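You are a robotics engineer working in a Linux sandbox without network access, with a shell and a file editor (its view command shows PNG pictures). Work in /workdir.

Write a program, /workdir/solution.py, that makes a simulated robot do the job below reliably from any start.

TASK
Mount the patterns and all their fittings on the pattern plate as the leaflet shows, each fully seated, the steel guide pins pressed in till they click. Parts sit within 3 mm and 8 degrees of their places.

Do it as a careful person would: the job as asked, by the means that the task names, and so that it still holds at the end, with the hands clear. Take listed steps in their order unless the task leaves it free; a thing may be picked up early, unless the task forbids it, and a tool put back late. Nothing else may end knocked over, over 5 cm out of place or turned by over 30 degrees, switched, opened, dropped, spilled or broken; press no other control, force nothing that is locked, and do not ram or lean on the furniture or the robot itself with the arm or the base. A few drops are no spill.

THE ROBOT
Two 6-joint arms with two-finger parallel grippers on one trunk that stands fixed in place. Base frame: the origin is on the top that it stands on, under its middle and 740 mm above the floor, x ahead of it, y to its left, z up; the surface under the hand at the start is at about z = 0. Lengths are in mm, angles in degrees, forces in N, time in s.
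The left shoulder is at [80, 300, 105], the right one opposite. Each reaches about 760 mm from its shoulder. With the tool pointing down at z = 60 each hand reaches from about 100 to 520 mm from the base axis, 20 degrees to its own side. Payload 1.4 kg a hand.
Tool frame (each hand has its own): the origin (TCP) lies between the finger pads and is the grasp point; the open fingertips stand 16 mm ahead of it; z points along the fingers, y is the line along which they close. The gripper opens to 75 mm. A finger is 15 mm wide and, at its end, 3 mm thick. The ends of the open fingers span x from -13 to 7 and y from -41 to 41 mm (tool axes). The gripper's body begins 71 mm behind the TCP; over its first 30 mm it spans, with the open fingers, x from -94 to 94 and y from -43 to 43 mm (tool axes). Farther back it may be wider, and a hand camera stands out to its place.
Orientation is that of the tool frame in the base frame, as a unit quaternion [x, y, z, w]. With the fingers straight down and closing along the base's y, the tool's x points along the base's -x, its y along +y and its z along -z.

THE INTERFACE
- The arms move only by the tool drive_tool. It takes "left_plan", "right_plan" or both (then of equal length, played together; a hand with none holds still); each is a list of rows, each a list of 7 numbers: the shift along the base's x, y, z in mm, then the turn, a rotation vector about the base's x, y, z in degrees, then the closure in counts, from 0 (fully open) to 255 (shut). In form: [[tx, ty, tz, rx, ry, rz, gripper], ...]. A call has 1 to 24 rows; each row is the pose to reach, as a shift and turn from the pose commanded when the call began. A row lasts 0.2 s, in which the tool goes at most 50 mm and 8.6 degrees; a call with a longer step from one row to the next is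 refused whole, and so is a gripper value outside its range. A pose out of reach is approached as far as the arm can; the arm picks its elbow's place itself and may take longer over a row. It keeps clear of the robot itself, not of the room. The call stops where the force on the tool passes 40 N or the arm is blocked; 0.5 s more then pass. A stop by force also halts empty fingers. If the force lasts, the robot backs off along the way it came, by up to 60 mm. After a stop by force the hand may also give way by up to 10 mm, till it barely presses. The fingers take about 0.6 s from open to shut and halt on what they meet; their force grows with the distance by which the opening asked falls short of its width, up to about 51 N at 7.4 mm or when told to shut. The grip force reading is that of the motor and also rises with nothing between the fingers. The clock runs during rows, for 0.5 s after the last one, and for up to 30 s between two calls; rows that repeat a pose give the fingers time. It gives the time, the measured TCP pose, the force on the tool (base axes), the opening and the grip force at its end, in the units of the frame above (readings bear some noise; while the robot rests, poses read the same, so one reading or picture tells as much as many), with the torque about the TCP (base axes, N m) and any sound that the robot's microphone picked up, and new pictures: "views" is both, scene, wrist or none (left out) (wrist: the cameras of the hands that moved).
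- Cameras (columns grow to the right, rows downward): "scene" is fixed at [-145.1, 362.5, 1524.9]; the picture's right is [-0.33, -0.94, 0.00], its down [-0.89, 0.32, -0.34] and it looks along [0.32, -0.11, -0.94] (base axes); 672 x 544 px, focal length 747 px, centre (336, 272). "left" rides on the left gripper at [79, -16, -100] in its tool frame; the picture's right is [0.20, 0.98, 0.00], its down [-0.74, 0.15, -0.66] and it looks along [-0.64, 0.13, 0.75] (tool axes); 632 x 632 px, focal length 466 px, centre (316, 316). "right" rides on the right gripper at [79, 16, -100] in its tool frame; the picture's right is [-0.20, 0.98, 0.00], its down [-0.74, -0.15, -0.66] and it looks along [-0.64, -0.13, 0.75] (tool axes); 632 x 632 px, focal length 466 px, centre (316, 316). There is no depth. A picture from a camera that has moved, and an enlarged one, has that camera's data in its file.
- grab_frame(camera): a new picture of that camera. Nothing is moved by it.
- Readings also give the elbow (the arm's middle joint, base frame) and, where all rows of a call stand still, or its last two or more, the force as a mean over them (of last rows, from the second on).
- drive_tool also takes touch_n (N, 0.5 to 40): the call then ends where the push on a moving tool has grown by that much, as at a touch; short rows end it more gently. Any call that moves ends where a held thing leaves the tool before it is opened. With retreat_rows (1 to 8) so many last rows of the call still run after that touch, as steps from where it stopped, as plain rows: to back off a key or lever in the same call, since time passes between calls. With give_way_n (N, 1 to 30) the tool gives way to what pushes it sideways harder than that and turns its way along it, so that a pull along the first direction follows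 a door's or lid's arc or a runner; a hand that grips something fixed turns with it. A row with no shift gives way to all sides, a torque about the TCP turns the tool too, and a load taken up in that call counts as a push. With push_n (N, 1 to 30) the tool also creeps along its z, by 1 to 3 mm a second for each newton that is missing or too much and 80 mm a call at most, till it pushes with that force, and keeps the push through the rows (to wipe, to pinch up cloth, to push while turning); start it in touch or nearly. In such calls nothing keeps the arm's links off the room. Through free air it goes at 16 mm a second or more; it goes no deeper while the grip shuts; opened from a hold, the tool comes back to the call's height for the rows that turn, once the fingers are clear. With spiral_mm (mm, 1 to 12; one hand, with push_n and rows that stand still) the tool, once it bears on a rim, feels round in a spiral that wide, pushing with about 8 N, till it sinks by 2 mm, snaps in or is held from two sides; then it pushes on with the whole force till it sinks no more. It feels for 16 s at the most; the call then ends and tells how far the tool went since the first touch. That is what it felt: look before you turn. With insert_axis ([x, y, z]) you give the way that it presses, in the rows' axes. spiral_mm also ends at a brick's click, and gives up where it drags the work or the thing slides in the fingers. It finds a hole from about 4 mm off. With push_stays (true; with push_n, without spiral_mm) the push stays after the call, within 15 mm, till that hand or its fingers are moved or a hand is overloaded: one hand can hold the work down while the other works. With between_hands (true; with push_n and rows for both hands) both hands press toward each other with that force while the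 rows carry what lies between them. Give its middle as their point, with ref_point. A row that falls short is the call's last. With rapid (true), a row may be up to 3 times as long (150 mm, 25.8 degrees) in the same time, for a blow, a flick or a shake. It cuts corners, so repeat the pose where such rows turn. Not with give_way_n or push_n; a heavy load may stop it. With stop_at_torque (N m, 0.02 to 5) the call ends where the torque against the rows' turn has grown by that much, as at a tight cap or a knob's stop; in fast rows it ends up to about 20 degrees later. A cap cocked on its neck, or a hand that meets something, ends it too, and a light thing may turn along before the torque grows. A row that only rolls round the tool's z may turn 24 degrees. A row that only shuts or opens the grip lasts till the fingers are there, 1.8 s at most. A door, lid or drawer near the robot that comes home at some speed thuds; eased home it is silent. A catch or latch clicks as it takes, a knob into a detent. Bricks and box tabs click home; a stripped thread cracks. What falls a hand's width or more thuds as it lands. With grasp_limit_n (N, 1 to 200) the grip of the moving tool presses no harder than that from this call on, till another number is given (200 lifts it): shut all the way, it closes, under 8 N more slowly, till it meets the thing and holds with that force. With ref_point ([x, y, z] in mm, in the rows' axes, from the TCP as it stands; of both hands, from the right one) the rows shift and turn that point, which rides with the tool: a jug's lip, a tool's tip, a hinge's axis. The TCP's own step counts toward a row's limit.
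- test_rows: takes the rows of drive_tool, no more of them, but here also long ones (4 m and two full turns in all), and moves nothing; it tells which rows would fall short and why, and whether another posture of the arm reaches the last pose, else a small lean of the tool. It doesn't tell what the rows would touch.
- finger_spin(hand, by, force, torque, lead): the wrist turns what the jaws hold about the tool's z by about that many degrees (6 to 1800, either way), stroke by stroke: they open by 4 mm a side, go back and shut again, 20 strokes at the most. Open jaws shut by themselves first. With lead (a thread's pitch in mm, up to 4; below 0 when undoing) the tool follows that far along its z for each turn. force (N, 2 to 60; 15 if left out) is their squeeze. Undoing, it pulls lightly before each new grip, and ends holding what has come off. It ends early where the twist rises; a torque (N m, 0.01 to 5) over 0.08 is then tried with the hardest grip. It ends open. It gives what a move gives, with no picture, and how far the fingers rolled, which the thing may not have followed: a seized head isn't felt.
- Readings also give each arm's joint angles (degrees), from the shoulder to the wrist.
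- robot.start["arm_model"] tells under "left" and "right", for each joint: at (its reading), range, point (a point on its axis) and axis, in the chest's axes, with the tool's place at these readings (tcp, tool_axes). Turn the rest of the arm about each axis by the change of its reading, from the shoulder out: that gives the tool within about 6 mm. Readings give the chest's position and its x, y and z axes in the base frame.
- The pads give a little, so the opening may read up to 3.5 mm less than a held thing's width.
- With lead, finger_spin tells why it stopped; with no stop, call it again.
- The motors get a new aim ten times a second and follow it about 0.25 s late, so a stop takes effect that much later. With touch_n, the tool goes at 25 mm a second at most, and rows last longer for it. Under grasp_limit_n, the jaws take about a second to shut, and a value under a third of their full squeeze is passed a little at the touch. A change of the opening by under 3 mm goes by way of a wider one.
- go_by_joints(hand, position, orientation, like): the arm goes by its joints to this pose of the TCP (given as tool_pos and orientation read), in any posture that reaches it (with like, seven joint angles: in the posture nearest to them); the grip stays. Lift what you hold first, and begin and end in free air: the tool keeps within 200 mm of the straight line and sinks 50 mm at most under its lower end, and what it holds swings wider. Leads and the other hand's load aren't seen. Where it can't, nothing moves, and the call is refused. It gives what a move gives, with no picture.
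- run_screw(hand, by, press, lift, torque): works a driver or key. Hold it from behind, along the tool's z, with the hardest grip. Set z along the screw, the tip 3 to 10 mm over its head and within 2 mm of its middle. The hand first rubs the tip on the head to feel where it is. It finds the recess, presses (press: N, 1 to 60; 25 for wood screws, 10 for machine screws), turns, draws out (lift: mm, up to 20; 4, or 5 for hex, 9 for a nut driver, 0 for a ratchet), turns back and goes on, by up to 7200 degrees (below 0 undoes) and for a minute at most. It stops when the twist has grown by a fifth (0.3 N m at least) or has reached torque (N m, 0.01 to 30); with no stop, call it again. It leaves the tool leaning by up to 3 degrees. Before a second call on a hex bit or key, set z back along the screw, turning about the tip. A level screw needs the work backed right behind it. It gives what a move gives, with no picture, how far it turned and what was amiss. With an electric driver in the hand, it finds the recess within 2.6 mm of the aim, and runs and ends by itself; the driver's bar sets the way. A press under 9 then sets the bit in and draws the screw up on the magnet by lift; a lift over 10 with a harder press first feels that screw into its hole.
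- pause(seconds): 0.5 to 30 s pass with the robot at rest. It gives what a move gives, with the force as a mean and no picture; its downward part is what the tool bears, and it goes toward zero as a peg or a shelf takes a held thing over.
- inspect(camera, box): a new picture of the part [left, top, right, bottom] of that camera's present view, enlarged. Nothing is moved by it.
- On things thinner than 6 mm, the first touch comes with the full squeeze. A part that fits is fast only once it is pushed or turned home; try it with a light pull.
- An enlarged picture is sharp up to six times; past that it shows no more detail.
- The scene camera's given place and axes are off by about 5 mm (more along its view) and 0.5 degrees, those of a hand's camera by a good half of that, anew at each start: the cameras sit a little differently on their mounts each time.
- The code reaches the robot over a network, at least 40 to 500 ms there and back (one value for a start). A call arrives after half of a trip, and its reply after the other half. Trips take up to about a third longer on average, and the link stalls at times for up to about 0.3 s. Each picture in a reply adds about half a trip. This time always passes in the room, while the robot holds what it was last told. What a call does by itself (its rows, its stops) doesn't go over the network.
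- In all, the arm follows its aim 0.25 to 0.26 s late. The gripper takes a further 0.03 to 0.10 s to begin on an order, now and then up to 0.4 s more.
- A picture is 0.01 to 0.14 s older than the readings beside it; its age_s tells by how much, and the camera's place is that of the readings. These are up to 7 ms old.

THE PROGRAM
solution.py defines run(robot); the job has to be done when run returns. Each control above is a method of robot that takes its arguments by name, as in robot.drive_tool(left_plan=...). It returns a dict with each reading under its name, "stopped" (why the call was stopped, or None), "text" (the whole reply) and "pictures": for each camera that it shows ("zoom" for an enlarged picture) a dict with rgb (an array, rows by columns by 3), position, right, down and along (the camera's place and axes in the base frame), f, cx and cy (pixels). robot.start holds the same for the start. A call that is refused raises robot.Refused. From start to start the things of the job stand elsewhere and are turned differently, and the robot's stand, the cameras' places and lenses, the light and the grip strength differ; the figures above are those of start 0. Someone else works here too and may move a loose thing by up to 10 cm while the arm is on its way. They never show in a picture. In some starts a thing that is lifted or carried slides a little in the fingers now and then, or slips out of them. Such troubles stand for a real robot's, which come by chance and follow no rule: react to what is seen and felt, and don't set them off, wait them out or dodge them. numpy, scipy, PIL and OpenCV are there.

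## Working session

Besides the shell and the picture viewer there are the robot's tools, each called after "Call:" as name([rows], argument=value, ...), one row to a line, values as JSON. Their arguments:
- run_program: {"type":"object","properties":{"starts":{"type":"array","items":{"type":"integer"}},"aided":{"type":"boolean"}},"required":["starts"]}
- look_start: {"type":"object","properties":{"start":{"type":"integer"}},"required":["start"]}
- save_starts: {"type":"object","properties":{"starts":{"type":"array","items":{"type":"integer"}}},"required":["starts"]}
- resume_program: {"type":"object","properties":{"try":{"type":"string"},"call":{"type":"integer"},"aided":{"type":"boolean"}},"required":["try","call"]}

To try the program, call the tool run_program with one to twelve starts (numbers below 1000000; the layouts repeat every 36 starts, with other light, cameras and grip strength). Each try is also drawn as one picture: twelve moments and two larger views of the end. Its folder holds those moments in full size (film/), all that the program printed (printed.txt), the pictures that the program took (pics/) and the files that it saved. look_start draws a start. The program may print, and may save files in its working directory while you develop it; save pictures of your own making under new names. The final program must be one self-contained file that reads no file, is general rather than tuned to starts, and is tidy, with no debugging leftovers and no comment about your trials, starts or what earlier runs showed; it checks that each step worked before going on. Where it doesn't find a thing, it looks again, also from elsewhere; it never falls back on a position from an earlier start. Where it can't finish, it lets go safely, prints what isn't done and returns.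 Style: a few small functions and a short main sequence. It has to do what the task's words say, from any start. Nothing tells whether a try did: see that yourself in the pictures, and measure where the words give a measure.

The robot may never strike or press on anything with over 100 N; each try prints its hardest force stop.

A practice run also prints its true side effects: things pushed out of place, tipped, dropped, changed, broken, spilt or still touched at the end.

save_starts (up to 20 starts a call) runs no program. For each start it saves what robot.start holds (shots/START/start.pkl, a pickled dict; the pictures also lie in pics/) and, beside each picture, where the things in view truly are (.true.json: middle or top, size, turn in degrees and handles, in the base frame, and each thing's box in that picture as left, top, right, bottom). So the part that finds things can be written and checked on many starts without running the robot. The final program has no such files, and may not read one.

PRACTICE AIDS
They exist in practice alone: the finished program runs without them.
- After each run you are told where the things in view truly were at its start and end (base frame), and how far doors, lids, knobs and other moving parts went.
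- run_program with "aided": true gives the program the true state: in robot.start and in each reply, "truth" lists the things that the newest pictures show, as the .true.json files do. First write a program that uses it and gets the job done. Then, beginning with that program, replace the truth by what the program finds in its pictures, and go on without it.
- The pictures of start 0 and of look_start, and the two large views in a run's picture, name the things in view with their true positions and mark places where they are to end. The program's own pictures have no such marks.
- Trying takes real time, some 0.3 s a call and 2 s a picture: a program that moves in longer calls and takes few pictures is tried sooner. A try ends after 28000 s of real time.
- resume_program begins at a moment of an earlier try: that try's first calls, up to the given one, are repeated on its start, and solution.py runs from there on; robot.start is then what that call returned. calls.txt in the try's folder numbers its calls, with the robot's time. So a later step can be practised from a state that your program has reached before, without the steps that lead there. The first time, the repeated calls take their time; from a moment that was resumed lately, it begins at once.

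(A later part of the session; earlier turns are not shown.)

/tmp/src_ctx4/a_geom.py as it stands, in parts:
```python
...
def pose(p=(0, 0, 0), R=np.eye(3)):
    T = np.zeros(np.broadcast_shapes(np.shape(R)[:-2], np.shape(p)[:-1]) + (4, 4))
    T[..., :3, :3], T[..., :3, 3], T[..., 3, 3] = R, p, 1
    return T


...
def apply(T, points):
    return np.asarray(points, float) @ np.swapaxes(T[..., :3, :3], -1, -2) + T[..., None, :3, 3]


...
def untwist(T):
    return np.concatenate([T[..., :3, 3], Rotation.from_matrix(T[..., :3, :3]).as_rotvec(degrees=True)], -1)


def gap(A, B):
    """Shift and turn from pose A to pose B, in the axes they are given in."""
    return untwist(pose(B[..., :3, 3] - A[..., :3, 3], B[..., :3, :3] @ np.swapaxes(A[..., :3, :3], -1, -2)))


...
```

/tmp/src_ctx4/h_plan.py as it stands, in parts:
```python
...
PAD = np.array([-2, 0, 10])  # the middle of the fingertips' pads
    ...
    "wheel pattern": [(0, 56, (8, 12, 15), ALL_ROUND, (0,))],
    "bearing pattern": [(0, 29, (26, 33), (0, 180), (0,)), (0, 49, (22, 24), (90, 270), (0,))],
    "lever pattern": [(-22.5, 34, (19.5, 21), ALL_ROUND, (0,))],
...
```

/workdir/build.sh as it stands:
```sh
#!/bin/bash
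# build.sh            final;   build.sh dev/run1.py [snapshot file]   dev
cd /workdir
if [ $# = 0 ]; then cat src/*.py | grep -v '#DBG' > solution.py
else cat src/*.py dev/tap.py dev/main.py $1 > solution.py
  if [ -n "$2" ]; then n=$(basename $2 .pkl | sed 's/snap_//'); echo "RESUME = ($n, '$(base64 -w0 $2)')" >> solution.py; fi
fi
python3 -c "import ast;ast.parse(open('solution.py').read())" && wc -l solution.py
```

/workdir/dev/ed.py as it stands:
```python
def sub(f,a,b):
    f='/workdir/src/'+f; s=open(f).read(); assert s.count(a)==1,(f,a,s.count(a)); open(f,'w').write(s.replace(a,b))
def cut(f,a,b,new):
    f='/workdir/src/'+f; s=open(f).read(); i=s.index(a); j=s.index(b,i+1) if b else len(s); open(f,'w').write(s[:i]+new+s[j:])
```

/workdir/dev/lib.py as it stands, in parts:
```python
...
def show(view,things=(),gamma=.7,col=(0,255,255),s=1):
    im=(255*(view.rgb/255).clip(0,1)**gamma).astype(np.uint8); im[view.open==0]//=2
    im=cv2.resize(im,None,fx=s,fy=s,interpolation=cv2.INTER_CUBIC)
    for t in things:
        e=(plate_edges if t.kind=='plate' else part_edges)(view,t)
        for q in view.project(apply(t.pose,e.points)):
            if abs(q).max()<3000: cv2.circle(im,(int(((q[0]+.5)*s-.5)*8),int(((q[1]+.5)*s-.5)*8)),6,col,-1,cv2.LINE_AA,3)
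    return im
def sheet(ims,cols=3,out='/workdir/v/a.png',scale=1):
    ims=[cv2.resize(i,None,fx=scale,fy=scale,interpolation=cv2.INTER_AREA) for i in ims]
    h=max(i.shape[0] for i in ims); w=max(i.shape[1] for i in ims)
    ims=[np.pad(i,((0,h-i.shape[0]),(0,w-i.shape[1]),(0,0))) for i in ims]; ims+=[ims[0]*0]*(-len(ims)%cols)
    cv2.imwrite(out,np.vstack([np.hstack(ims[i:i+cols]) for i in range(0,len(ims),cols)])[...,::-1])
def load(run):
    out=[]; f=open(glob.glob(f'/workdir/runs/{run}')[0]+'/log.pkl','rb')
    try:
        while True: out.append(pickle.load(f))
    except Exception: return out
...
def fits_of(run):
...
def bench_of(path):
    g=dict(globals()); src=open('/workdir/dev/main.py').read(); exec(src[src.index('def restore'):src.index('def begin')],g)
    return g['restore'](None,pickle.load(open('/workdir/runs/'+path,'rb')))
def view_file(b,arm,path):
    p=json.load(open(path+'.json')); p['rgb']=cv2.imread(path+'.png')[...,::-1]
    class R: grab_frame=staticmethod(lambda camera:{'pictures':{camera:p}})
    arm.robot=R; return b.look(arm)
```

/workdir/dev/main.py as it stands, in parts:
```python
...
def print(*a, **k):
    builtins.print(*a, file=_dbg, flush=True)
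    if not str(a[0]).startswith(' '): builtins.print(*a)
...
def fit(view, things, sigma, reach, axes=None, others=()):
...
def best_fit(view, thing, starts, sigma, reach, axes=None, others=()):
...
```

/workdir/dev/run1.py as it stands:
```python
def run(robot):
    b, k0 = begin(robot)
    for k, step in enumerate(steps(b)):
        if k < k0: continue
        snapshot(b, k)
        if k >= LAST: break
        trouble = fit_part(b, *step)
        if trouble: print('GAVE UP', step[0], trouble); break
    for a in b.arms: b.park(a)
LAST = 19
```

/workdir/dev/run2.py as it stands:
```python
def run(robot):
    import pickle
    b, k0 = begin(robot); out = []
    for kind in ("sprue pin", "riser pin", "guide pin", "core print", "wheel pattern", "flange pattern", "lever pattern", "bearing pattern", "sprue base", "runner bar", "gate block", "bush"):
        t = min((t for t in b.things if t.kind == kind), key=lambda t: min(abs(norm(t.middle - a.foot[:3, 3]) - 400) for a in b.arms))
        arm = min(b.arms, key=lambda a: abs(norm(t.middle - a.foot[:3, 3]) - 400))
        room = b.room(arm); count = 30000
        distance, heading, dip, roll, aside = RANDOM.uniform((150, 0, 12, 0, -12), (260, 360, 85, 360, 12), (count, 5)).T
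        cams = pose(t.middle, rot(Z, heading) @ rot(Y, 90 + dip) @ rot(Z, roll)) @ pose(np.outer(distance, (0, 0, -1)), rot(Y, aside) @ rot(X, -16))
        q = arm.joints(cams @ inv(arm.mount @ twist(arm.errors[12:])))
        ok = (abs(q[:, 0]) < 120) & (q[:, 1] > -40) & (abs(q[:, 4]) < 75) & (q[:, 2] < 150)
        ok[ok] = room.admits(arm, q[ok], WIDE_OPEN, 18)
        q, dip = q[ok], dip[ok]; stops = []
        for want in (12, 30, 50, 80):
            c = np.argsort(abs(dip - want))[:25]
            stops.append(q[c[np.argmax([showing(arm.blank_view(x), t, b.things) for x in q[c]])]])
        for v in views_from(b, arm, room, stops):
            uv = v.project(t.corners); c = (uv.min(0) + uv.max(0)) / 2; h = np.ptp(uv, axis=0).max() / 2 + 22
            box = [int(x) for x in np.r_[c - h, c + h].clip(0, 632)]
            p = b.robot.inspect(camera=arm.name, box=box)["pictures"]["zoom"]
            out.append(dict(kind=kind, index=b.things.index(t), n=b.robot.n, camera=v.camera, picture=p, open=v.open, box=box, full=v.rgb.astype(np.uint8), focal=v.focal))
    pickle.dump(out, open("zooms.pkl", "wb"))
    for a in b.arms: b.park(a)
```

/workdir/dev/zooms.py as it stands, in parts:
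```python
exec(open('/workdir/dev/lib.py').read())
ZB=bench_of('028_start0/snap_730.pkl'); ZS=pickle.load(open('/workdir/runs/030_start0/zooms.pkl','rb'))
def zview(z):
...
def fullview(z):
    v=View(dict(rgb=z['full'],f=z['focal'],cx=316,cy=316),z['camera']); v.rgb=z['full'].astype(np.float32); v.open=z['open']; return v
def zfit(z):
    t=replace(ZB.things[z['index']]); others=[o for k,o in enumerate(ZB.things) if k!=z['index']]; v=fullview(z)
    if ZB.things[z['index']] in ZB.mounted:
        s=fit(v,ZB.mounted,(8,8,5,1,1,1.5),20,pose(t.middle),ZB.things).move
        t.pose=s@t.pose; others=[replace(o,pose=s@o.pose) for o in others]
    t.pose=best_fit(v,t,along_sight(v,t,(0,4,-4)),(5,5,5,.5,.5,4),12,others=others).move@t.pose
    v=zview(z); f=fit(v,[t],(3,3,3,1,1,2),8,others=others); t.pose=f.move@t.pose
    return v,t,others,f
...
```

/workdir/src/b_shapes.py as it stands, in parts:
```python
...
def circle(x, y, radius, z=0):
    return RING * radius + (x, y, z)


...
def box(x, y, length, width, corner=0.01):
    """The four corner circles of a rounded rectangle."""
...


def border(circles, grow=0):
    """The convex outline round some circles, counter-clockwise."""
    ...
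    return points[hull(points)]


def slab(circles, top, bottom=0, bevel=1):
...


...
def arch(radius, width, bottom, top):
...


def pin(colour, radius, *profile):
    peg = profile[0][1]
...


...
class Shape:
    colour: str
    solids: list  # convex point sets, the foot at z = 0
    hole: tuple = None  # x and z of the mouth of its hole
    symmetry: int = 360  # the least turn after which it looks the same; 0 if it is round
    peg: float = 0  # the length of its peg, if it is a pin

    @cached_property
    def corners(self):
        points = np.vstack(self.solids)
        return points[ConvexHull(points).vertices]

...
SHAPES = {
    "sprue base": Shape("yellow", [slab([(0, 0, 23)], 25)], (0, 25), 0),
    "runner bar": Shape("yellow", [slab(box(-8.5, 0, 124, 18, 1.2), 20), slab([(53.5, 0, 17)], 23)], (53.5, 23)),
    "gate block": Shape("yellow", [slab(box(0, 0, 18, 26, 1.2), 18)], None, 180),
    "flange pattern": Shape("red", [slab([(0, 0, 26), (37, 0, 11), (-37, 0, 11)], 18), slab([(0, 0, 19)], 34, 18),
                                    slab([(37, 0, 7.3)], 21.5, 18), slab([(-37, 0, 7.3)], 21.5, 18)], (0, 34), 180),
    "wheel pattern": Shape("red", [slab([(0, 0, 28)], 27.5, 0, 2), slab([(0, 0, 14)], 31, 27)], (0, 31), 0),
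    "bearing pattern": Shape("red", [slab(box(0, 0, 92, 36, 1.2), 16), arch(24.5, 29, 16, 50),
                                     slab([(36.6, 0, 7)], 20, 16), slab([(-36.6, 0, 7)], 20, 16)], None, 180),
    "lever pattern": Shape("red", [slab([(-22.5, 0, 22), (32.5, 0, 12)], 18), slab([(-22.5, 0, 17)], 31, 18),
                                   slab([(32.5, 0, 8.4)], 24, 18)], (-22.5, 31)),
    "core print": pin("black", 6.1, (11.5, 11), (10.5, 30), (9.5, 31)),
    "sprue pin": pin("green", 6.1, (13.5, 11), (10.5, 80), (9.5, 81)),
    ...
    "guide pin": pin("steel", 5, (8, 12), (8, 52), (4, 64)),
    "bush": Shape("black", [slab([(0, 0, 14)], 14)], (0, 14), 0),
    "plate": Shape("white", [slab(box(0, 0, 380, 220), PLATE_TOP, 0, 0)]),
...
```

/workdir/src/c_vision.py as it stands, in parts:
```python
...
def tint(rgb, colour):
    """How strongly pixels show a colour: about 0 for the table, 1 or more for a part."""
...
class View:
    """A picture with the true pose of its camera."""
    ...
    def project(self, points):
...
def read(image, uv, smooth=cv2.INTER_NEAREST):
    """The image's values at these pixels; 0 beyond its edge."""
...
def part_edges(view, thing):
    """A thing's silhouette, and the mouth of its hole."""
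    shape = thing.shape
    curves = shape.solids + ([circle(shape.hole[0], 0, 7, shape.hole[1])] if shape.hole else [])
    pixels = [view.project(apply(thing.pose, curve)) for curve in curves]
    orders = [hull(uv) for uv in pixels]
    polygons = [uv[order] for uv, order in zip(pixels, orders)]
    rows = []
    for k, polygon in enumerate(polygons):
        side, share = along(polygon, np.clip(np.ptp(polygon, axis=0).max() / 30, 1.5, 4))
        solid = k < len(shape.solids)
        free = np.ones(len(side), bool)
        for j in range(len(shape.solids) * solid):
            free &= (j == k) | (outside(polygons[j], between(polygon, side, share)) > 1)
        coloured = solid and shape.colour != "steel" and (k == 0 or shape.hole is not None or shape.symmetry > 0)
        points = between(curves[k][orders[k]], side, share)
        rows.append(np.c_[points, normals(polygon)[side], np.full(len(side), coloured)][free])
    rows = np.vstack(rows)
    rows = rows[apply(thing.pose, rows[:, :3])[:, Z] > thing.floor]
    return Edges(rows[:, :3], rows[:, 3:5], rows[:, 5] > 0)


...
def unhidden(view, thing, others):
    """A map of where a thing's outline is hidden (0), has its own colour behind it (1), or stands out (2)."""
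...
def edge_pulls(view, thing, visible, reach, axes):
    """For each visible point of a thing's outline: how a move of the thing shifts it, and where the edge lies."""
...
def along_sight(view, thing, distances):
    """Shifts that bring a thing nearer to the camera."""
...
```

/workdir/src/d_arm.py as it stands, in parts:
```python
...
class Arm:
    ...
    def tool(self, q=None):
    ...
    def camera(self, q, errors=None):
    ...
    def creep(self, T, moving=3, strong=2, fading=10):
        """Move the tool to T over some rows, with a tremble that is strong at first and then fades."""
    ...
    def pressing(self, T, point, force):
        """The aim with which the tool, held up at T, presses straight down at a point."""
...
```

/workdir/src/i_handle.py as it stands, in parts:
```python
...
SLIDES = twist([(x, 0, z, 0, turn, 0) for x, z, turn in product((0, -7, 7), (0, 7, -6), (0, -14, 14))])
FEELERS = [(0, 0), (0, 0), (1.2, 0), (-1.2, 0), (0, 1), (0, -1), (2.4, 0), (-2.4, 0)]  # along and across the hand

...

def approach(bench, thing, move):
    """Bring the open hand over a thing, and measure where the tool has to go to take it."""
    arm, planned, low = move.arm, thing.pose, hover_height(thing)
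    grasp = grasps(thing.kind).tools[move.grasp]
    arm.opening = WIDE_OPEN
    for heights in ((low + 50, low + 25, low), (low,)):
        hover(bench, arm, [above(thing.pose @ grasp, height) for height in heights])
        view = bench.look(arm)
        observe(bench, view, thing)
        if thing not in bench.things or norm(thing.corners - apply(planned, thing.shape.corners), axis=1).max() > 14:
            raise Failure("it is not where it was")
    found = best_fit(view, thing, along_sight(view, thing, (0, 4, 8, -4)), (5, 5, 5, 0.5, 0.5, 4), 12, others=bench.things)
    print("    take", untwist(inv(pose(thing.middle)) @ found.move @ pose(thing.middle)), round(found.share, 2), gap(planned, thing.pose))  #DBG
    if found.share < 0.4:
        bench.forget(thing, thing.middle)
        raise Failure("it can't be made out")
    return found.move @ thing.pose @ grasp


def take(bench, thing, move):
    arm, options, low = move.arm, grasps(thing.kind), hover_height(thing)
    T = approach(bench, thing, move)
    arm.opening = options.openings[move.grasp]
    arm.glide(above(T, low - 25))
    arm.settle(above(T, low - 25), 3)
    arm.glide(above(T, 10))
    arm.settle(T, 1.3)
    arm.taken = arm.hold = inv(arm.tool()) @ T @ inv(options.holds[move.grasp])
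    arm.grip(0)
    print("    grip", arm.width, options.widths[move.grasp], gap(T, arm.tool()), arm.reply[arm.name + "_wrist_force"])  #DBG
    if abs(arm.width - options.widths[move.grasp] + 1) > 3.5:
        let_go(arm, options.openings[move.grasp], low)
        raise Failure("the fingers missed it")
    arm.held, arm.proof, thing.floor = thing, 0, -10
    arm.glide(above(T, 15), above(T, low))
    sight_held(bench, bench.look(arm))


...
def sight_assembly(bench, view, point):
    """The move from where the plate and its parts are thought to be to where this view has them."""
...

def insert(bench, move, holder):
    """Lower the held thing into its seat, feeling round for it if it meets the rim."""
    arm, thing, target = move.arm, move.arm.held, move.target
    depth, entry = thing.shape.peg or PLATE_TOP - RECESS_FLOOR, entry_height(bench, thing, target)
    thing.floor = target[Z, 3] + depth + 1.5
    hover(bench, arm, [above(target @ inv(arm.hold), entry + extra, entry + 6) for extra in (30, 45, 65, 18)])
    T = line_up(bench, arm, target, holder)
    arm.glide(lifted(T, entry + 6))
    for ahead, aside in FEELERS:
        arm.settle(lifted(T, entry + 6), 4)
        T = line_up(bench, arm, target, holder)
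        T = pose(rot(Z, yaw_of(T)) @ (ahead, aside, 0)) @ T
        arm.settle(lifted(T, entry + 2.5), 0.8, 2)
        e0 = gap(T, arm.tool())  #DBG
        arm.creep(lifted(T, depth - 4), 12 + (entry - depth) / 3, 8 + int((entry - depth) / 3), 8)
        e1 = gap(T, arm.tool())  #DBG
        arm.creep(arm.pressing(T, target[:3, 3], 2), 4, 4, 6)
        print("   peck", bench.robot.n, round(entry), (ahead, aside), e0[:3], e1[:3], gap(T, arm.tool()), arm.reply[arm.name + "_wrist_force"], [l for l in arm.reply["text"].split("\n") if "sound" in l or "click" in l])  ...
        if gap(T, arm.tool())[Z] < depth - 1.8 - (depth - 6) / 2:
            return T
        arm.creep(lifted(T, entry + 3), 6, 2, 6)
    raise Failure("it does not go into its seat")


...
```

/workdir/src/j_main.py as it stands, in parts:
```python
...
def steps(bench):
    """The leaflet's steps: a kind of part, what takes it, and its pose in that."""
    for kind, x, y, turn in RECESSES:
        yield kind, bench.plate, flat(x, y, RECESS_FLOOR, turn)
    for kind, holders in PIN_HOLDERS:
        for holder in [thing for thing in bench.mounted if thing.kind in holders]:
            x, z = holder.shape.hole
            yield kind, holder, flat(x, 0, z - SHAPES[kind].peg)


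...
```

View /workdir/v/a.png

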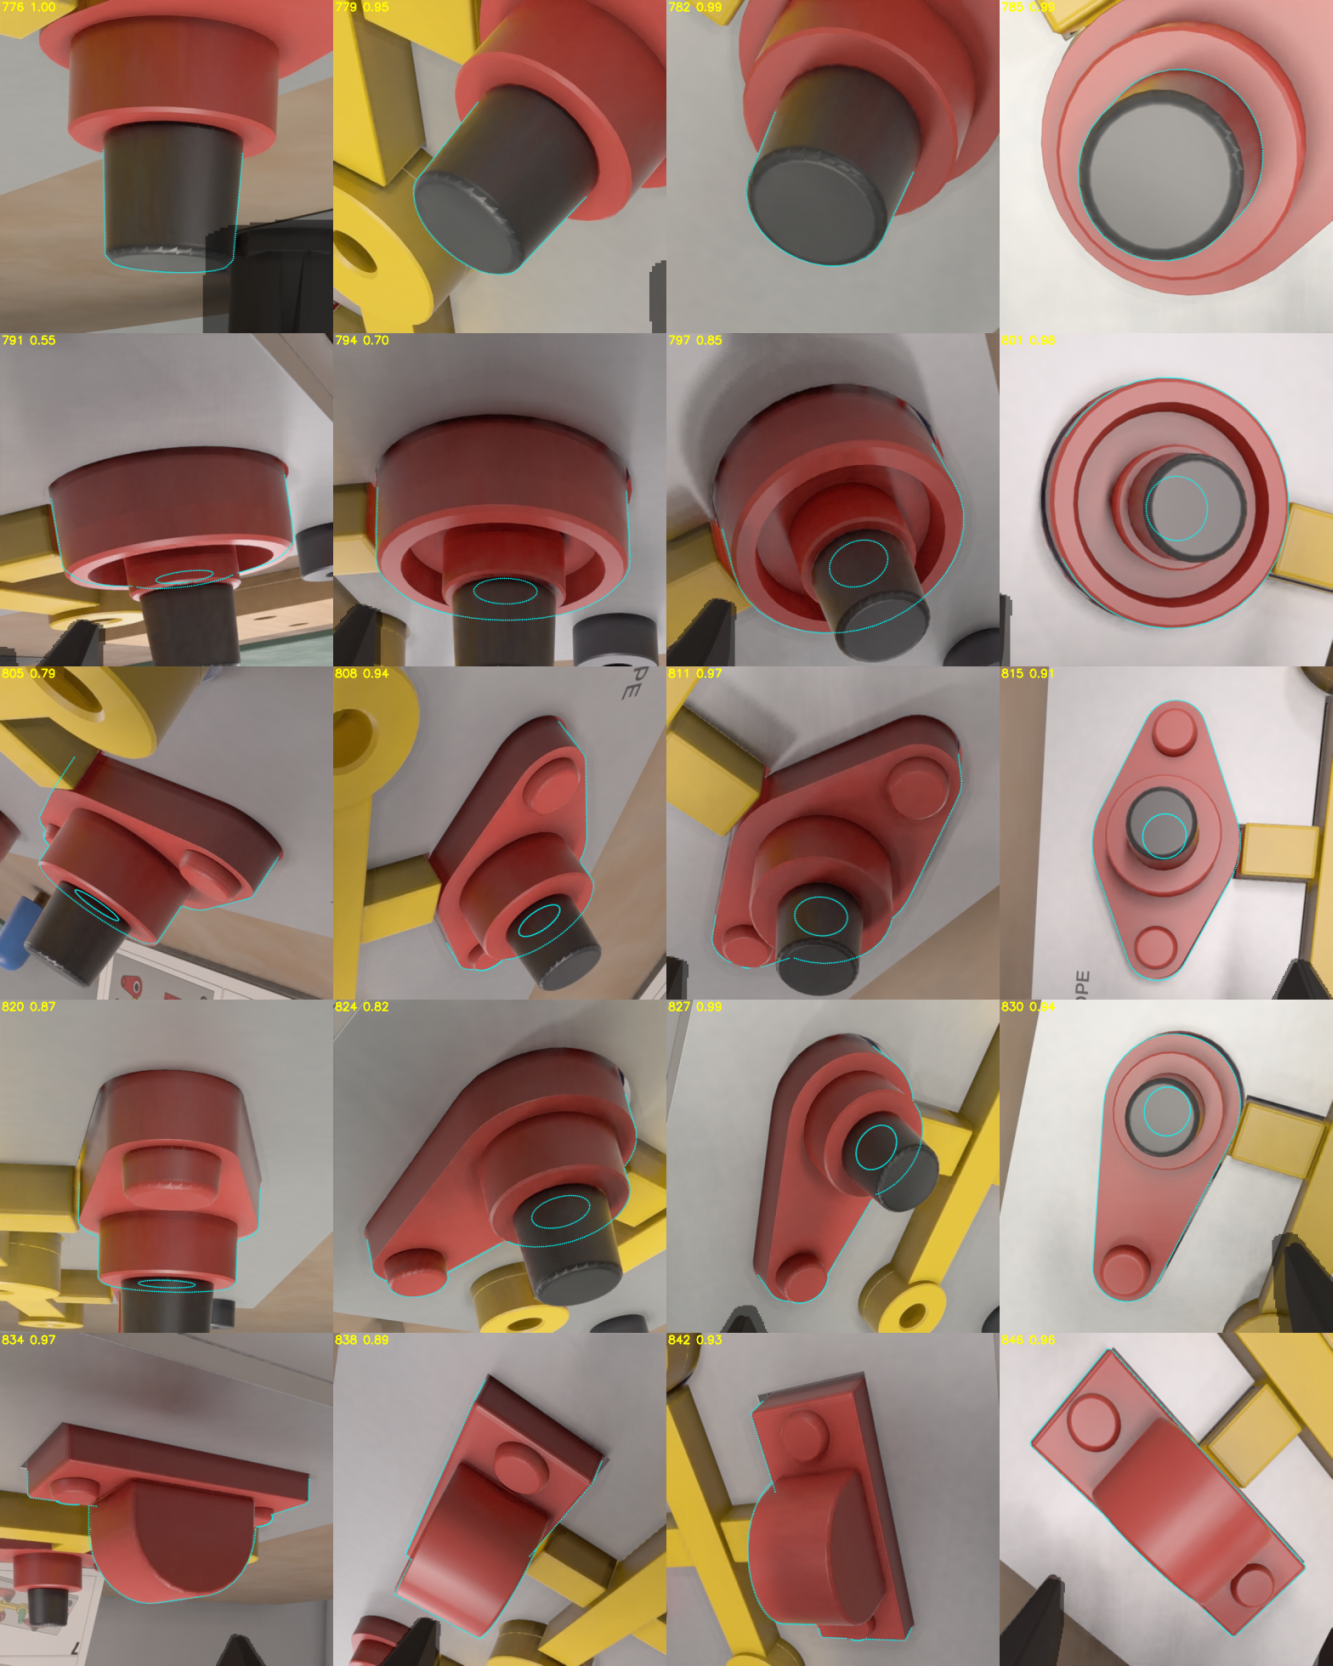

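```bash
cd /workdir && cat > dev/shape2.py <<'E'
import sys; ARGS=sys.argv[1:]; sys.argv=sys.argv[:1]
exec(open('/workdir/dev/zooms.py').read())
from scipy.optimize import minimize
def dslab(circles, top, bottom=0, bevel=1, draft=0, knee=None):
    knee = bottom if knee is None else knee
    return np.vstack([border(circles, grow) + (0, 0, z) for grow, z in ((0, bottom), (0, knee), (-draft, top - bevel), (-draft-bevel, top))])
M={
'wheel pattern':(lambda d,top,b,r,k:Shape("red",[dslab([(0,0,28)],top,0,b,d,k),dslab([(0,0,r)],31,27)],(0,31),0),[.8,27.5,1.5,14,14]),
'sprue base':(lambda d,b,k:Shape("yellow",[dslab([(0,0,23)],25,0,b,d,k)],(0,25),0),[.3,1,10]),
'flange pattern':(lambda d,top,r,d2,rb,xb,tb,re:Shape("red",[dslab([(0,0,26),(48-re,0,re),(re-48,0,re)],top,0,1,d),dslab([(0,0,r)],34,18,1,d2),dslab([(xb,0,rb)],tb,18),dslab([(-xb,0,rb)],tb,18)],(0,34),180),[.1,18,19,.1,7.3,37,21.5,11]),
'lever pattern':(lambda d,top,r,d2,rb,tb,re:Shape("red",[dslab([(-22.5,0,22),(44.5-re,0,re)],top,0,1,d),dslab([(-22.5,0,r)],31,18,1,d2),dslab([(32.5,0,rb)],tb,18)],(-22.5,31)),[.1,18,17,.1,8.4,24,12]),
'bearing pattern':(lambda d,top,r,w,xb,tb,c:Shape("red",[dslab(box(0,0,92,36,abs(c)),top,0,1,d),arch(r,w,16,50),dslab([(xb,0,7)],tb,16),dslab([(-xb,0,7)],tb,16)],None,180),[.1,16,24.5,29,36.6,20,1.2]),
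'runner bar':(lambda d,top,d2,c,b:Shape("yellow",[dslab(box(-8.5,0,124,18,abs(c)),top,0,b,d),dslab([(53.5,0,17)],23,0,1,d2)],(53.5,23)),[.1,20,.1,1.2,1]),
'gate block':(lambda d,c,b:Shape("yellow",[dslab(box(0,0,18,26,abs(c)),18,0,b,d)],None,180),[.1,1.2,1]),
'core print':(lambda r,b:pin("black",6.1,(11.5,11),(r,31-b),(r-b,31)),[10.5,1]),
'sprue pin':(lambda r,b,p,rp:pin("green",rp,(13.5,p),(r,81-b),(r-b,81)),[10.5,1,11,6.1]),
'riser pin':(lambda r,z,r2,z2,r3,z3,p,rp:pin("blue",rp,(15,p),(r,z),(r2,z2),(r3,z3),(1,62)),[13.5,53,11,59,6,61.5,11,6.1]),
'guide pin':(lambda z,r,p,rp:pin("steel",rp,(8,p),(8,z),(r,64)),[52,4,12,5]),
'bush':(lambda r,h,b:Shape("black",[slab([(0,0,r)],h,0,b)],(0,h),0),[14,14,1]),
}
old=[d for r in ('024_start0','025_start0','028_start0') for d in fits_of(r) if d['who'] in('approach','sight_held') and d['share']>.85]
for kind,(make,x0) in M.items():
    if ARGS and not any(kind.startswith(a) for a in ARGS): continue
    data=[]
    for z in ZS:
        if z['kind']==kind: v,t,o,f=zfit(z); data.append((v,t,unhidden(v,t,o),2.5))
    for d in [d for d in old if d['things'][0].kind==kind][:8]:
        t=replace(d['things'][0],pose=d['move']@d['things'][0].pose); data.append((d['view'],t,unhidden(d['view'],t,d['others']),1))
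    def cost(x):
        SHAPES[kind]=make(*x); tot=n=0
        for v,t,m,zoom in data:
            rows=edge_pulls(v,t,m,2*zoom,pose(t.middle))
            if len(rows)<8: continue
            J,off,found=rows[:,:6]/zoom,rows[:,6]/zoom,rows[:,7]; step=np.zeros(6)
            for sc in (1,.6,.4,.4):
                w=found/(1+((off-J@step)/sc)**2)**2/sc**2
                step=np.linalg.solve(J.T@(J*w[:,None])+np.diag([.1,.1,.1,.5,.5,.3])*10,J.T@(w*off))
            e=((off-J@step)/.4)**2; tot+=(found*e/(1+e)).sum(); n+=found.sum()
        return tot/n
    c0=cost(x0); x0=np.array(x0,float)
    r=minimize(lambda x:cost(x)+3e-4*((x-x0)**2).sum(),x0,method='Nelder-Mead',options=dict(initial_simplex=np.vstack([x0,x0+.5*np.eye(len(x0))]),maxfev=250,xatol=.03,fatol=1e-4))
    print(kind,len(data),round(c0,3),round(r.fun,3),dict(zip(make.__code__.co_varnames,r.x.round(2).tolist())),flush=True)
E
(timeout 550 python3 dev/shape2.py wheel "sprue base" flange lever bush > /tmp/s1.txt 2>&1 & timeout 550 python3 dev/shape2.py bearing runner gate core "sprue pin" riser guide > /tmp/s2.txt 2>&1; wait); cat /tmp/s1.txt /tmp/s2.txt
```

```text
wheel pattern 12 0.313 0.202 {'d': 0.16, 'top': 27.9, 'b': 1.85, 'r': 13.94, 'k': 13.99}
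sprue base 5 0.344 0.252 {'d': 0.1, 'b': 0.93, 'k': 10.32}
flange pattern 5 0.216 0.172 {'d': -0.06, 'top': 17.61, 'r': 19.21, 'd2': 0.29, 'rb': 7.26, 'xb': 37.17, 'tb': 21.05, 're': 10.97}
lever pattern 10 0.29 0.253 {'d': 0.08, 'top': 18.23, 'r': 16.9, 'd2': -0.09, 'rb': 8.35, 'tb': 24.48, 're': 12.03}
bush 4 0.274 0.192 {'r': 14.0, 'h': 14.54, 'b': 0.98}
bearing pattern 8 0.225 0.183 {'d': 0.05, 'top': 16.03, 'r': 24.07, 'w': 29.62, 'xb': 36.65, 'tb': 19.91, 'c': 1.33}
runner bar 8 0.203 0.189 {'d': -0.04, 'top': 20.0, 'd2': 0.1, 'c': 1.07, 'b': 1.52}
gate block 12 0.142 0.137 {'d': 0.07, 'c': 1.26, 'b': 0.99}
core print 12 0.128 0.118 {'r': 10.52, 'b': 1.05}
sprue pin 7 0.099 0.092 {'r': 10.54, 'b': 1.09, 'p': 11.02, 'rp': 6.2}
riser pin 4 0.126 0.099 {'r': 13.53, 'z': 52.84, 'r2': 11.04, 'z2': 58.8, 'r3': 6.31, 'z3': 61.68, 'p': 10.97, 'rp': 6.23}
guide pin 4 0.135 0.126 {'z': 51.98, 'r': 4.04, 'p': 12.06, 'rp': 4.98}
```

```bash
cd /workdir && python3 - <<'E'
exec(open('dev/ed.py').read())
sub('b_shapes.py','slab([(0, 0, 28)], 27.5, 0, 2)','slab([(0, 0, 28)], 28, 0, 2)')
sub('b_shapes.py','arch(24.5, 29, 16, 50)','arch(24, 29.6, 16, 50)')
sub('b_shapes.py','slab([(32.5, 0, 8.4)], 24, 18)','slab([(32.5, 0, 8.4)], 24.5, 18)')
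sub('b_shapes.py','slab(box(-8.5, 0, 124, 18, 1.2), 20)','slab(box(-8.5, 0, 124, 18, 1.2), 20, 0, 1.5)')
sub('b_shapes.py','slab([(37, 0, 7.3)], 21.5, 18), slab([(-37, 0, 7.3)], 21.5, 18)','slab([(37, 0, 7.3)], 21, 18), slab([(-37, 0, 7.3)], 21, 18)')
s=open('src/b_shapes.py').read().replace('", 6.1, (','", 6.2, ('); open('src/b_shapes.py','w').write(s)
sub('h_plan.py','[(0, 29, (26, 33), (0, 180), (0,)), (0, 49,','[(0, 30, (26, 33), (0, 180), (0,)), (0, 48,')
E
python3 - <<'E'
exec(open('/workdir/dev/lib.py').read())
b=bench_of('028_start0/snap_730.pkl'); arm=b.arms[1]; arm.width=22.9
v=view_file(b,arm,'runs/029_start0/pics/827_right')
F={(d['n'],d['who']):d for d in fits_of('028_start0')}
d=F[757,'sight_held']; hold=inv(d['axes']@pose(-PAD))@d['move']@d['things'][0].pose
pin=[t for t in b.things if t.kind=='sprue pin'][0]; pin.pose=arm.tool()@hold
base=[t for t in b.things if t.kind=='sprue base'][0]; ax=pose(base.pose[:3,3]+(0,0,25))
s=sight_assembly(b,v,ax[:3,3])
p=json.load(open('runs/029_start0/pics/829_zoom.json')); p['rgb']=cv2.imread('runs/029_start0/pics/829_zoom.png')[...,::-1]
z=View(p,v.camera); z.open=cv2.resize(v.open[130:330,220:420],(632,632),interpolation=cv2.INTER_NEAREST)
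base.pose=s@base.pose
f=fit(z,[base],(3,3,3,.3,.3,.3),8,others=[pin]); print('base',f.count,f.misses,gap(base.pose,f.move@base.pose)); base.pose=f.move@base.pose
f=best_fit(z,pin,along_sight(z,pin,(0,3,6,-3)),(6,6,6,3,3,3),8); print('pin',f.count,f.misses,gap(pin.pose,f.move@pin.pose),np.sqrt(np.diag(f.spread))); pin.pose=f.move@pin.pose
print('rel',pin.pose[:3,3]-base.pose[:3,3]-(0,0,25),pin.pose[:3,2], 'sight',v.camera[:3,2])
sheet([show(z,[pin,base]),show(v,[pin],s=2)[200:832,330:962]],2)
E
python3 dev/zooms.py bush "sprue base" && cp v/a.png v/b.png; python3 - <<'E'
exec(open('/workdir/dev/lib.py').read())
E
```

```text
    plate [-2.58 -0.97  1.11 -0.22  0.07 -0.23] 0.79 301 [0.09 0.06 0.09 0.05 0.07 0.06]
base 75 40 [-0.26 -0.25  0.56 -0.04 -0.04 -0.  ]
pin 161 8 [-2.86 -2.01  2.43 -0.31 -0.3   0.18] [0.13 0.17 0.14 0.15 0.19 1.65]
rel [-1.33 -1.16 -2.39] [-0.01  0.    1.  ] sight [ 0.77  0.54 -0.33]
```

View /workdir/v/b.png

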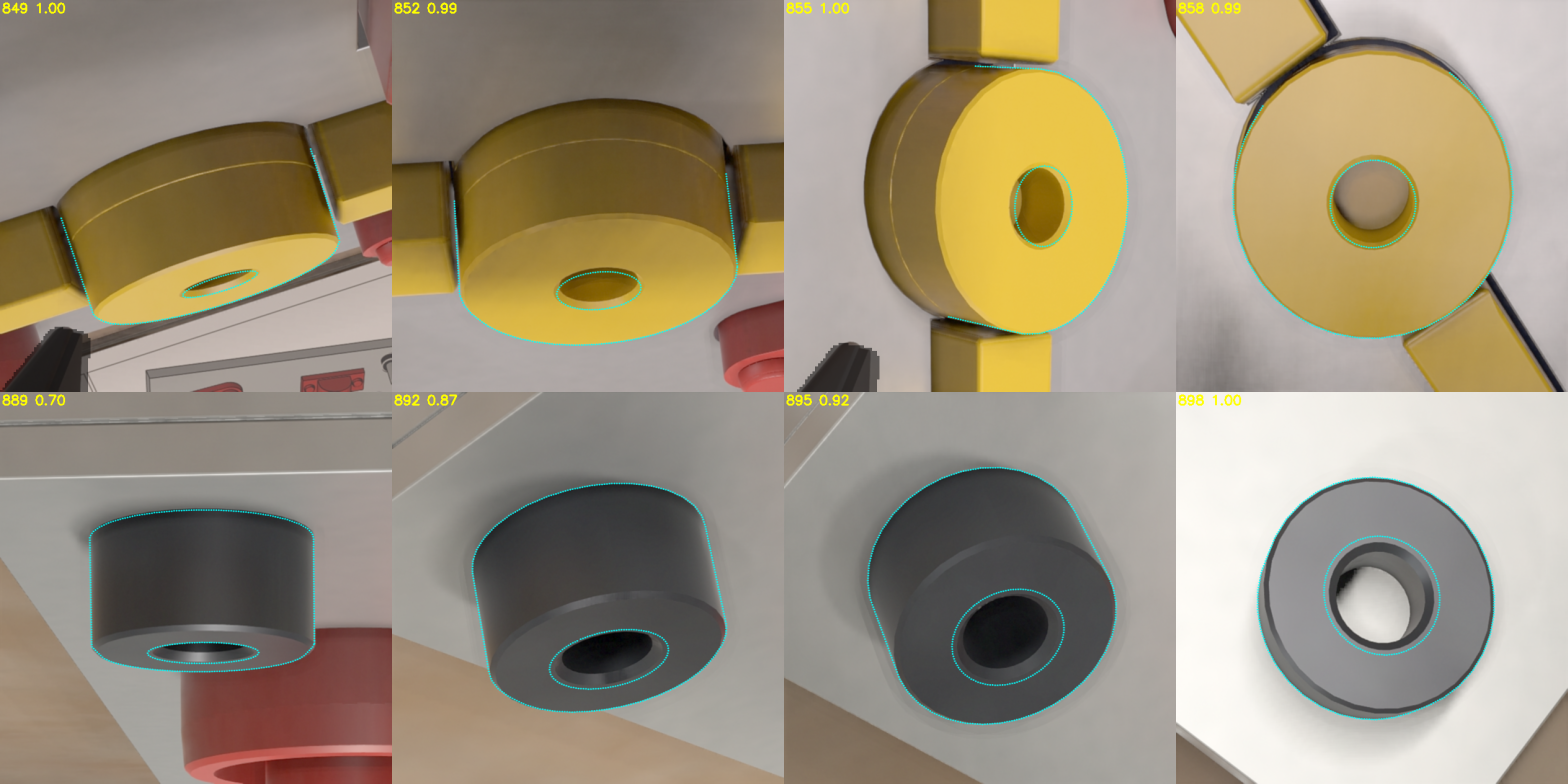

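```bash
cd /workdir && python3 - <<'E'
exec(open('/workdir/dev/lib.py').read())
F={(d['n'],d['who']):d for d in fits_of('028_start0')}
for n in (747,757):
    d=F[n,'sight_held']; v=d['view']; t=replace(d['things'][0],pose=d['move']@d['things'][0].pose)
    e=part_edges(v,t); uv=v.project(apply(t.pose,e.points)); k=np.flatnonzero((e.points[:,2]>79)&(read(v.open,uv)>0)); k=k[len(k)//2]
    p=read(v.rgb,(uv[k]+e.outward[k]*np.arange(-12,13,1.5)[:,None])[None],cv2.INTER_LINEAR)[0]
    print(p.round().astype(int).T); print(tint(p,'green'))
F={(d['n'],d['who']):d for d in fits_of('027_start0')}
for (n,w),d in F.items():
    if w!='sight_held' or n>486: continue
    v=d['view']; t=replace(d['things'][0],pose=d['move']@d['things'][0].pose)
    e=part_edges(v,t); uv=v.project(apply(t.pose,e.points)); k=np.flatnonzero((e.points[:,2]>16.5)&(read(v.open,uv)>0)); k=k[len(k)//2]
    p=read(v.rgb,(uv[k]+e.outward[k]*np.arange(-12,13,1.5)[:,None])[None],cv2.INTER_LINEAR)[0]
    print(n); print(p.round().astype(int).T); print(tint(p,'yellow'))
E
```

```text
[[ 25  25  24  24  16   8   9  16  40  48  49  50  51  50  57  89 100]
 [ 46  46  47  50  41  28  27  29  46  50  50  51  51  51  56  85  94]
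 [ 25  25  25  27  19  11  12  17  37  44  44  44  45  45  50  78  86]]
[0.85 0.86 0.9  0.97 1.16 1.31 1.15 0.74 0.29 0.18 0.17 0.16 0.16 0.16 0.12 0.08 0.07]
[[ 26  26  25  25  17  10  10  20  48  56  57  58  60  60  67  98 107]
 [ 47  47  49  52  44  32  30  33  52  56  57  59  60  60  65  93 100]
 [ 26  25  26  28  21  13  14  20  44  50  51  52  53  53  58  85  92]]
[0.83 0.84 0.9  1.   1.18 1.29 1.16 0.68 0.24 0.14 0.14 0.15 0.14 0.13 0.1  0.07 0.06]
480
[[64 64 63 63 62 62 63 65 68 69 62 59 59 59 58 59 60]
 [47 46 46 45 44 45 45 48 51 52 46 43 43 43 42 43 44]
 [11 12 12 13 12 14 16 20 26 34 33 32 32 32 32 33 33]]
[ 1.06  1.02  0.96  0.9   0.92  0.85  0.7   0.54  0.34  0.09 -0.03 -0.08 -0.08 -0.09 -0.09 -0.09 -0.11]
482
[[21 21 21 21 21 21 22 29 48 57 59 58 57 57 57 58 60]
 [13 14 14 14 15 15 15 16 21 15 11 11 12 13 13 13 12]
 [ 5  5  6  5  6  6  5  6 12  8  6  7  7  8  7  7  7]]
[ 0.29  0.25  0.27  0.32  0.29  0.31  0.33  0.31  0.12  0.11 -0.   -0.04  0.    0.    0.03  0.01 -0.04]
485
[[22 22 22 24 23 23 23 26 47 64 67 66 66 64 62 61 59]
 [16 16 16 17 17 17 17 19 39 56 58 57 57 55 54 53 51]
 [ 8  8  8  9  9  9  9 12 33 53 58 58 58 55 53 52 50]]
[ 0.16  0.14  0.15  0.16  0.15  0.15  0.15  0.03 -0.25 -0.38 -0.43 -0.45 -0.44 -0.44 -0.42 -0.41 -0.4 ]
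```

```bash
cd /workdir && python3 - <<'E'
exec(open('dev/ed.py').read())
sub('c_vision.py','''    """A thing's silhouette, and the mouth of its hole."""
    shape = thing.shape
    curves = shape.solids + ([circle(shape.hole[0], 0, 7, shape.hole[1])] if shape.hole else [])
''','''    """A thing's silhouette and its bore, without the rims of tops that are seen so flat that they mirror."""
    shape, eye = thing.shape, (inv(thing.pose) @ view.camera)[:3, 3]
    curves = shape.solids + ([circle(shape.hole[0], 0, shape.hole[2], shape.hole[1] - 0.5)] if shape.hole else [])
''')
sub('c_vision.py','''        rows.append(np.c_[points''','''        steepness = (eye - points)[:, Z] / norm(eye - points, axis=1)
        free &= (abs(steepness - 0.22) > 0.22) | (points[:, Z] < curves[k][:, Z].max() - 1.6)
        rows.append(np.c_[points''')
s=open('src/b_shapes.py').read()
for a,b in (('(0, 25), 0)','(0, 25, 7), 0)'),('(53.5, 23))','(53.5, 23, 7))'),('(0, 34), 180)','(0, 34, 7), 180)'),('(0, 31), 0)','(0, 31, 7), 0)'),('(-22.5, 31))','(-22.5, 31, 7))'),
            ('[slab([(0, 0, 14)], 14)], (0, 14), 0)','[slab([(0, 0, 14)], 14.5)], (0, 14.5, 5.7), 0)'),('# x and z of the mouth of its hole','# x, z and radius of the mouth of its hole')):
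    assert s.count(a)==1,a; s=s.replace(a,b)
open('src/b_shapes.py','w').write(s)
sub('j_main.py','x, z = holder.shape.hole','x, z, _ = holder.shape.hole')
E
python3 - <<'E'
exec(open('/workdir/dev/lib.py').read())
for d in fits_of('028_start0'):
    if d['n']>636 and d['n']<760 and d['who'] in('approach','sight_held'):
        t=d['things'][0]; v=d['view']; ax=d['axes'] if d['axes'] is not None else pose(t.middle)
        f=best_fit(v,t,along_sight(v,t,(0,3,-3)),d['sigma'],d['reach'],d['axes'],d['others'])
        print(d['n'],d['who'],t.kind,untwist(inv(ax)@d['move']@ax),'->',untwist(inv(ax)@f.move@ax),f.count,f.misses)
E
python3 - <<'E'
import sys; sys.argv=['x']
exec(open('/workdir/dev/zooms.py').read())
for z in ZS:
    v,t,o,f=zfit(z); fv=fullview(z); g=fit(fv,[t],(4,4,4,1,1,2),6,others=o); ray=fv.camera[:3,3]-t.middle; 
    print(z['kind'][:9],round(norm(ray)),round(float(gap(pose(t.middle),g.move@pose(t.middle))[:3]@ray/norm(ray)),1),end=' | ')
E
```

```text
646 approach core print [ 3.35 -0.95  1.61 -0.01 -0.01  0.01] -> [ 3.35 -0.95  1.61 -0.01 -0.01  0.01] 41 8
656 sight_held core print [-0.29 -1.28 -1.85 -0.38 -0.36  0.32] -> [-1.11 -1.13 -0.4  -0.45 -0.36  0.53] 11 0
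656 sight_held core print [-4.37 -0.27  7.76  0.22 18.53 -0.57] -> [-1.04 -1.46 -0.07 -0.98 -1.3   2.28] 11 0
658 sight_held core print [ 0.17 -1.37 -2.64 -0.23 -0.51  0.23] -> [-0.9  -1.34 -0.51 -0.8  -0.92  0.89] 11 0
661 sight_held core print [ 0.33 -1.56 -2.79 -0.36 -1.01  0.36] -> [-0.97 -1.24 -0.57 -0.31 -1.03  0.44] 11 0
679 approach core print [-0.13  0.11 -1.09 -0.02  0.14  0.07] -> [-0.18  0.16 -1.13  0.01  0.17  0.12] 74 0
687 sight_held core print [-0.74  0.02 -0.4   0.2  -0.22 -0.18] -> [-0.76 -0.   -0.37  0.1  -0.66 -0.11] 10 0
689 sight_held core print [ 0.04  0.22 -1.8   0.08 -0.05 -0.04] -> [-0.02  0.2  -1.7   0.11 -0.57 -0.08] 24 0
692 sight_held core print [-0.33  0.17 -1.59  0.07  0.84 -0.08] -> [-0.4   0.15 -1.48  0.05  0.38 -0.02] 25 0
708 approach core print [-0.08  0.05  0.41  0.01 -0.02 -0.4 ] -> [-0.03  0.01  0.35 -0.02 -0.05 -0.27] 77 0
716 sight_held core print [-0.28 -0.13 -1.99 -0.34 -0.23  0.04] -> [-0.28 -0.14 -1.98 -0.32 -0.75  0.12] 23 0
718 sight_held core print [-0.66 -0.01 -1.61 -0.08  0.26 -0.07] -> [-0.7  -0.04 -1.56 -0.14 -0.22  0.11] 23 0
721 sight_held core print [-0.69 -0.14 -1.58 -0.29  0.34  0.08] -> [-0.69 -0.15 -1.57 -0.25 -0.2   0.1 ] 23 0
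736 approach sprue pin [-1.51  2.89 -1.99 -0.04  0.06  0.36] -> [-1.55  2.95 -1.94 -0.05  0.05  0.35] 48 0
745 sight_held sprue pin [0. 0. 0. 0. 0. 0.] -> [0. 0. 0. 0. 0. 0.] 0 0
747 sight_held sprue pin [-1.77 -0.07  1.58 -0.56 -0.29  0.36] -> [-0.61  0.58 -1.23 -0.15 -0.71 -0.02] 51 0
750 sight_held sprue pin [-0.72  0.33 -0.42 -0.36 -1.05  0.09] -> [-0.43  0.59 -1.74 -0.3  -0.81  0.07] 51 0
757 sight_held sprue pin [-1.41 -0.01  1.3  -0.61 -0.83  0.35] -> [-0.46  0.6  -1.68 -0.31 -0.69  0.05] 51 0
sprue pin 215 -0.4 | sprue pin 252 -0.7 | sprue pin 259 -0.7 | sprue pin 152 0.1 | riser pin 256 -0.1 | riser pin 229 -0.3 | riser pin 251 -0.3 | riser pin 232 -1.2 | guide pin 237 -0.3 | guide pin 167 -0.5 | guide pin 195 0.2 | guide pin 203 -1.1 | core prin 221 -0.4 | core prin 224 -0.7 | core prin 208 0.1 | core prin 213 0.3 | wheel pat 215 -1.7 | wheel pat 181 0.0 | wheel pat 184 0.5 | wheel pat 206 0.5 | flange pa 232 -0.5 | flange pa 229 0.0 | flange pa 211 0.5 | flange pa 212 0.2 | lever pat 188 0.0 | lever pat 181 0.1 | lever pat 225 -0.0 | lever pat 249 -0.4 | bearing p 183 0.0 | bearing p 211 0.6 | bearing p 229 0.4 | bearing p 155 -0.1 | sprue bas 194 1.1 | sprue bas 194 0.4 | sprue bas 236 -1.1 | sprue bas 189 -0.2 | runner ba 234 -1.1 | runner ba 214 0.0 | runner ba 205 0.6 | runner ba 237 0.0 | gate bloc 207 -0.0 | gate bloc 179 0.0 | gate bloc 195 -0.6 | gate bloc 232 0.0 | bush 232 0.2 | bush 181 -0.2 | bush 190 0.0 | bush 212 0.3 | 
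```

```bash
cd /workdir && python3 - <<'E'
exec(open('dev/ed.py').read())
sub('i_handle.py','''        if gap(T, arm.tool())[Z] < depth - 1.8 - (depth - 6) / 2:''','''        if gap(T, arm.tool())[Z] < (6 if thing.kind == "guide pin" else 3.2):''')
sub('i_handle.py','''[l for l in arm.reply["text"].split("\\n") if "sound" in l or "click" in l])''','''[l for l in arm.reply["text"].split("\\n") if "sound" in l or "click" in l])''')
sub('i_handle.py','FEELERS = [(0, 0), (0, 0), (1.2, 0), (-1.2, 0), (0, 1), (0, -1), (2.4, 0), (-2.4, 0)]','FEELERS = [(0, 0), (1.2, 0), (-1.2, 0), (0, 0), (2.5, 0), (-2.5, 0), (0, 1.2), (0, -1.2), (3.8, 0), (-3.8, 0)]')
sub('i_handle.py','''    insert(bench, move, holder)
''','''    T = insert(bench, move, holder)
    if thing.kind == "guide pin":  #DBG
        for force in (4, 8, 12, 16, 20, 25, 30, 15, 5):  #DBG
            arm.creep(arm.pressing(T, move.target[:3, 3], force), 4, 4, 4)  #DBG
            print("   press", force, gap(T, arm.tool()), arm.reply[arm.name + "_wrist_force"], [l for l in arm.reply["text"].split("\\n") if not l.startswith(("left_", "right_", "chest", "clock"))], [k for k in arm.reply if not k.startswith(("left_", "right_"))])  #DBG
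''')
E
./build.sh dev/run1.py runs/028_start0/snap_730.pkl
```

```text
1722 solution.py
```

Call:
resume_program(try="028_start0", call=730)

```text
start 0: the program ran to its end; ended at 2004 s after 275 calls; force stops 0; side effects: none; picture: runs/031_start0/film.png
truly, at the start (base frame, mm): flange pattern middle [271.0, 380.0, 17.0], turned 100.0 degrees; wheel pattern middle [398.0, 654.0, 16.0], turned 43.0 degrees; bearing pattern middle [381.0, 383.0, 25.0], turned 74.0 degrees; lever pattern middle [616.0, 411.0, 16.0], turned 152.0 degrees; sprue base middle [509.0, 19.0, 13.0], turned 135.0 degrees; runner bar middle [224.0, 547.0, 12.0], turned 110.0 degrees; runner bar middle [496.0, 494.0, 12.0], turned -180.0 degrees; gate block middle [289.0, -127.0, 9.0], turned -97.0 degrees; gate block middle [131.0, 3.0, 9.0], turned -137.0 degrees; gate block middle [601.0, -269.0, 9.0], turned -162.0 degrees; gate block middle [187.0, 21.0, 9.0], turned 173.0 degrees; core print middle [366.0, -368.0, 16.0], turned -62.0 degrees; core print middle [129.0, -93.0, 16.0], turned -13.0 degrees; core print middle [398.0, -123.0, 16.0], turned -45.0 degrees; riser pin middle [568.0, -170.0, 31.0], turned -110.0 degrees; riser pin middle [543.0, -409.0, 31.0], turned -20.0 degrees
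truly, at the end (base frame, mm): flange pattern middle [412.0, 198.0, 31.0], turned 89.0 degrees; wheel pattern middle [414.0, 42.0, 30.0], turned -50.0 degrees; bearing pattern middle [295.0, 199.0, 39.0], turned -90.0 degrees; lever pattern middle [291.0, 19.0, 30.0], turned -90.0 degrees; sprue base middle [350.0, 119.0, 27.0], turned -166.0 degrees; runner bar middle [350.0, 25.0, 26.0], turned -90.0 degrees; runner bar middle [350.0, 213.0, 26.0], turned 90.0 degrees; gate block middle [327.0, 41.0, 23.0], turned -91.0 degrees; gate block middle [372.0, 199.0, 23.0], turned -90.0 degrees; gate block middle [372.0, 42.0, 23.0], turned -90.0 degrees; gate block middle [327.0, 198.0, 23.0], turned -91.0 degrees; core print middle [291.0, 41.0, 50.0], turned 13.0 degrees; core print middle [414.0, 41.0, 50.0], turned -120.0 degrees; core print middle [412.0, 198.0, 53.0], turned -32.0 degrees; riser pin middle [350.0, -28.0, 57.0], turned -82.0 degrees; riser pin middle [350.0, 267.0, 57.0], turned 54.0 degrees
FAILURE 951 guide pin the arm was stopped short
```

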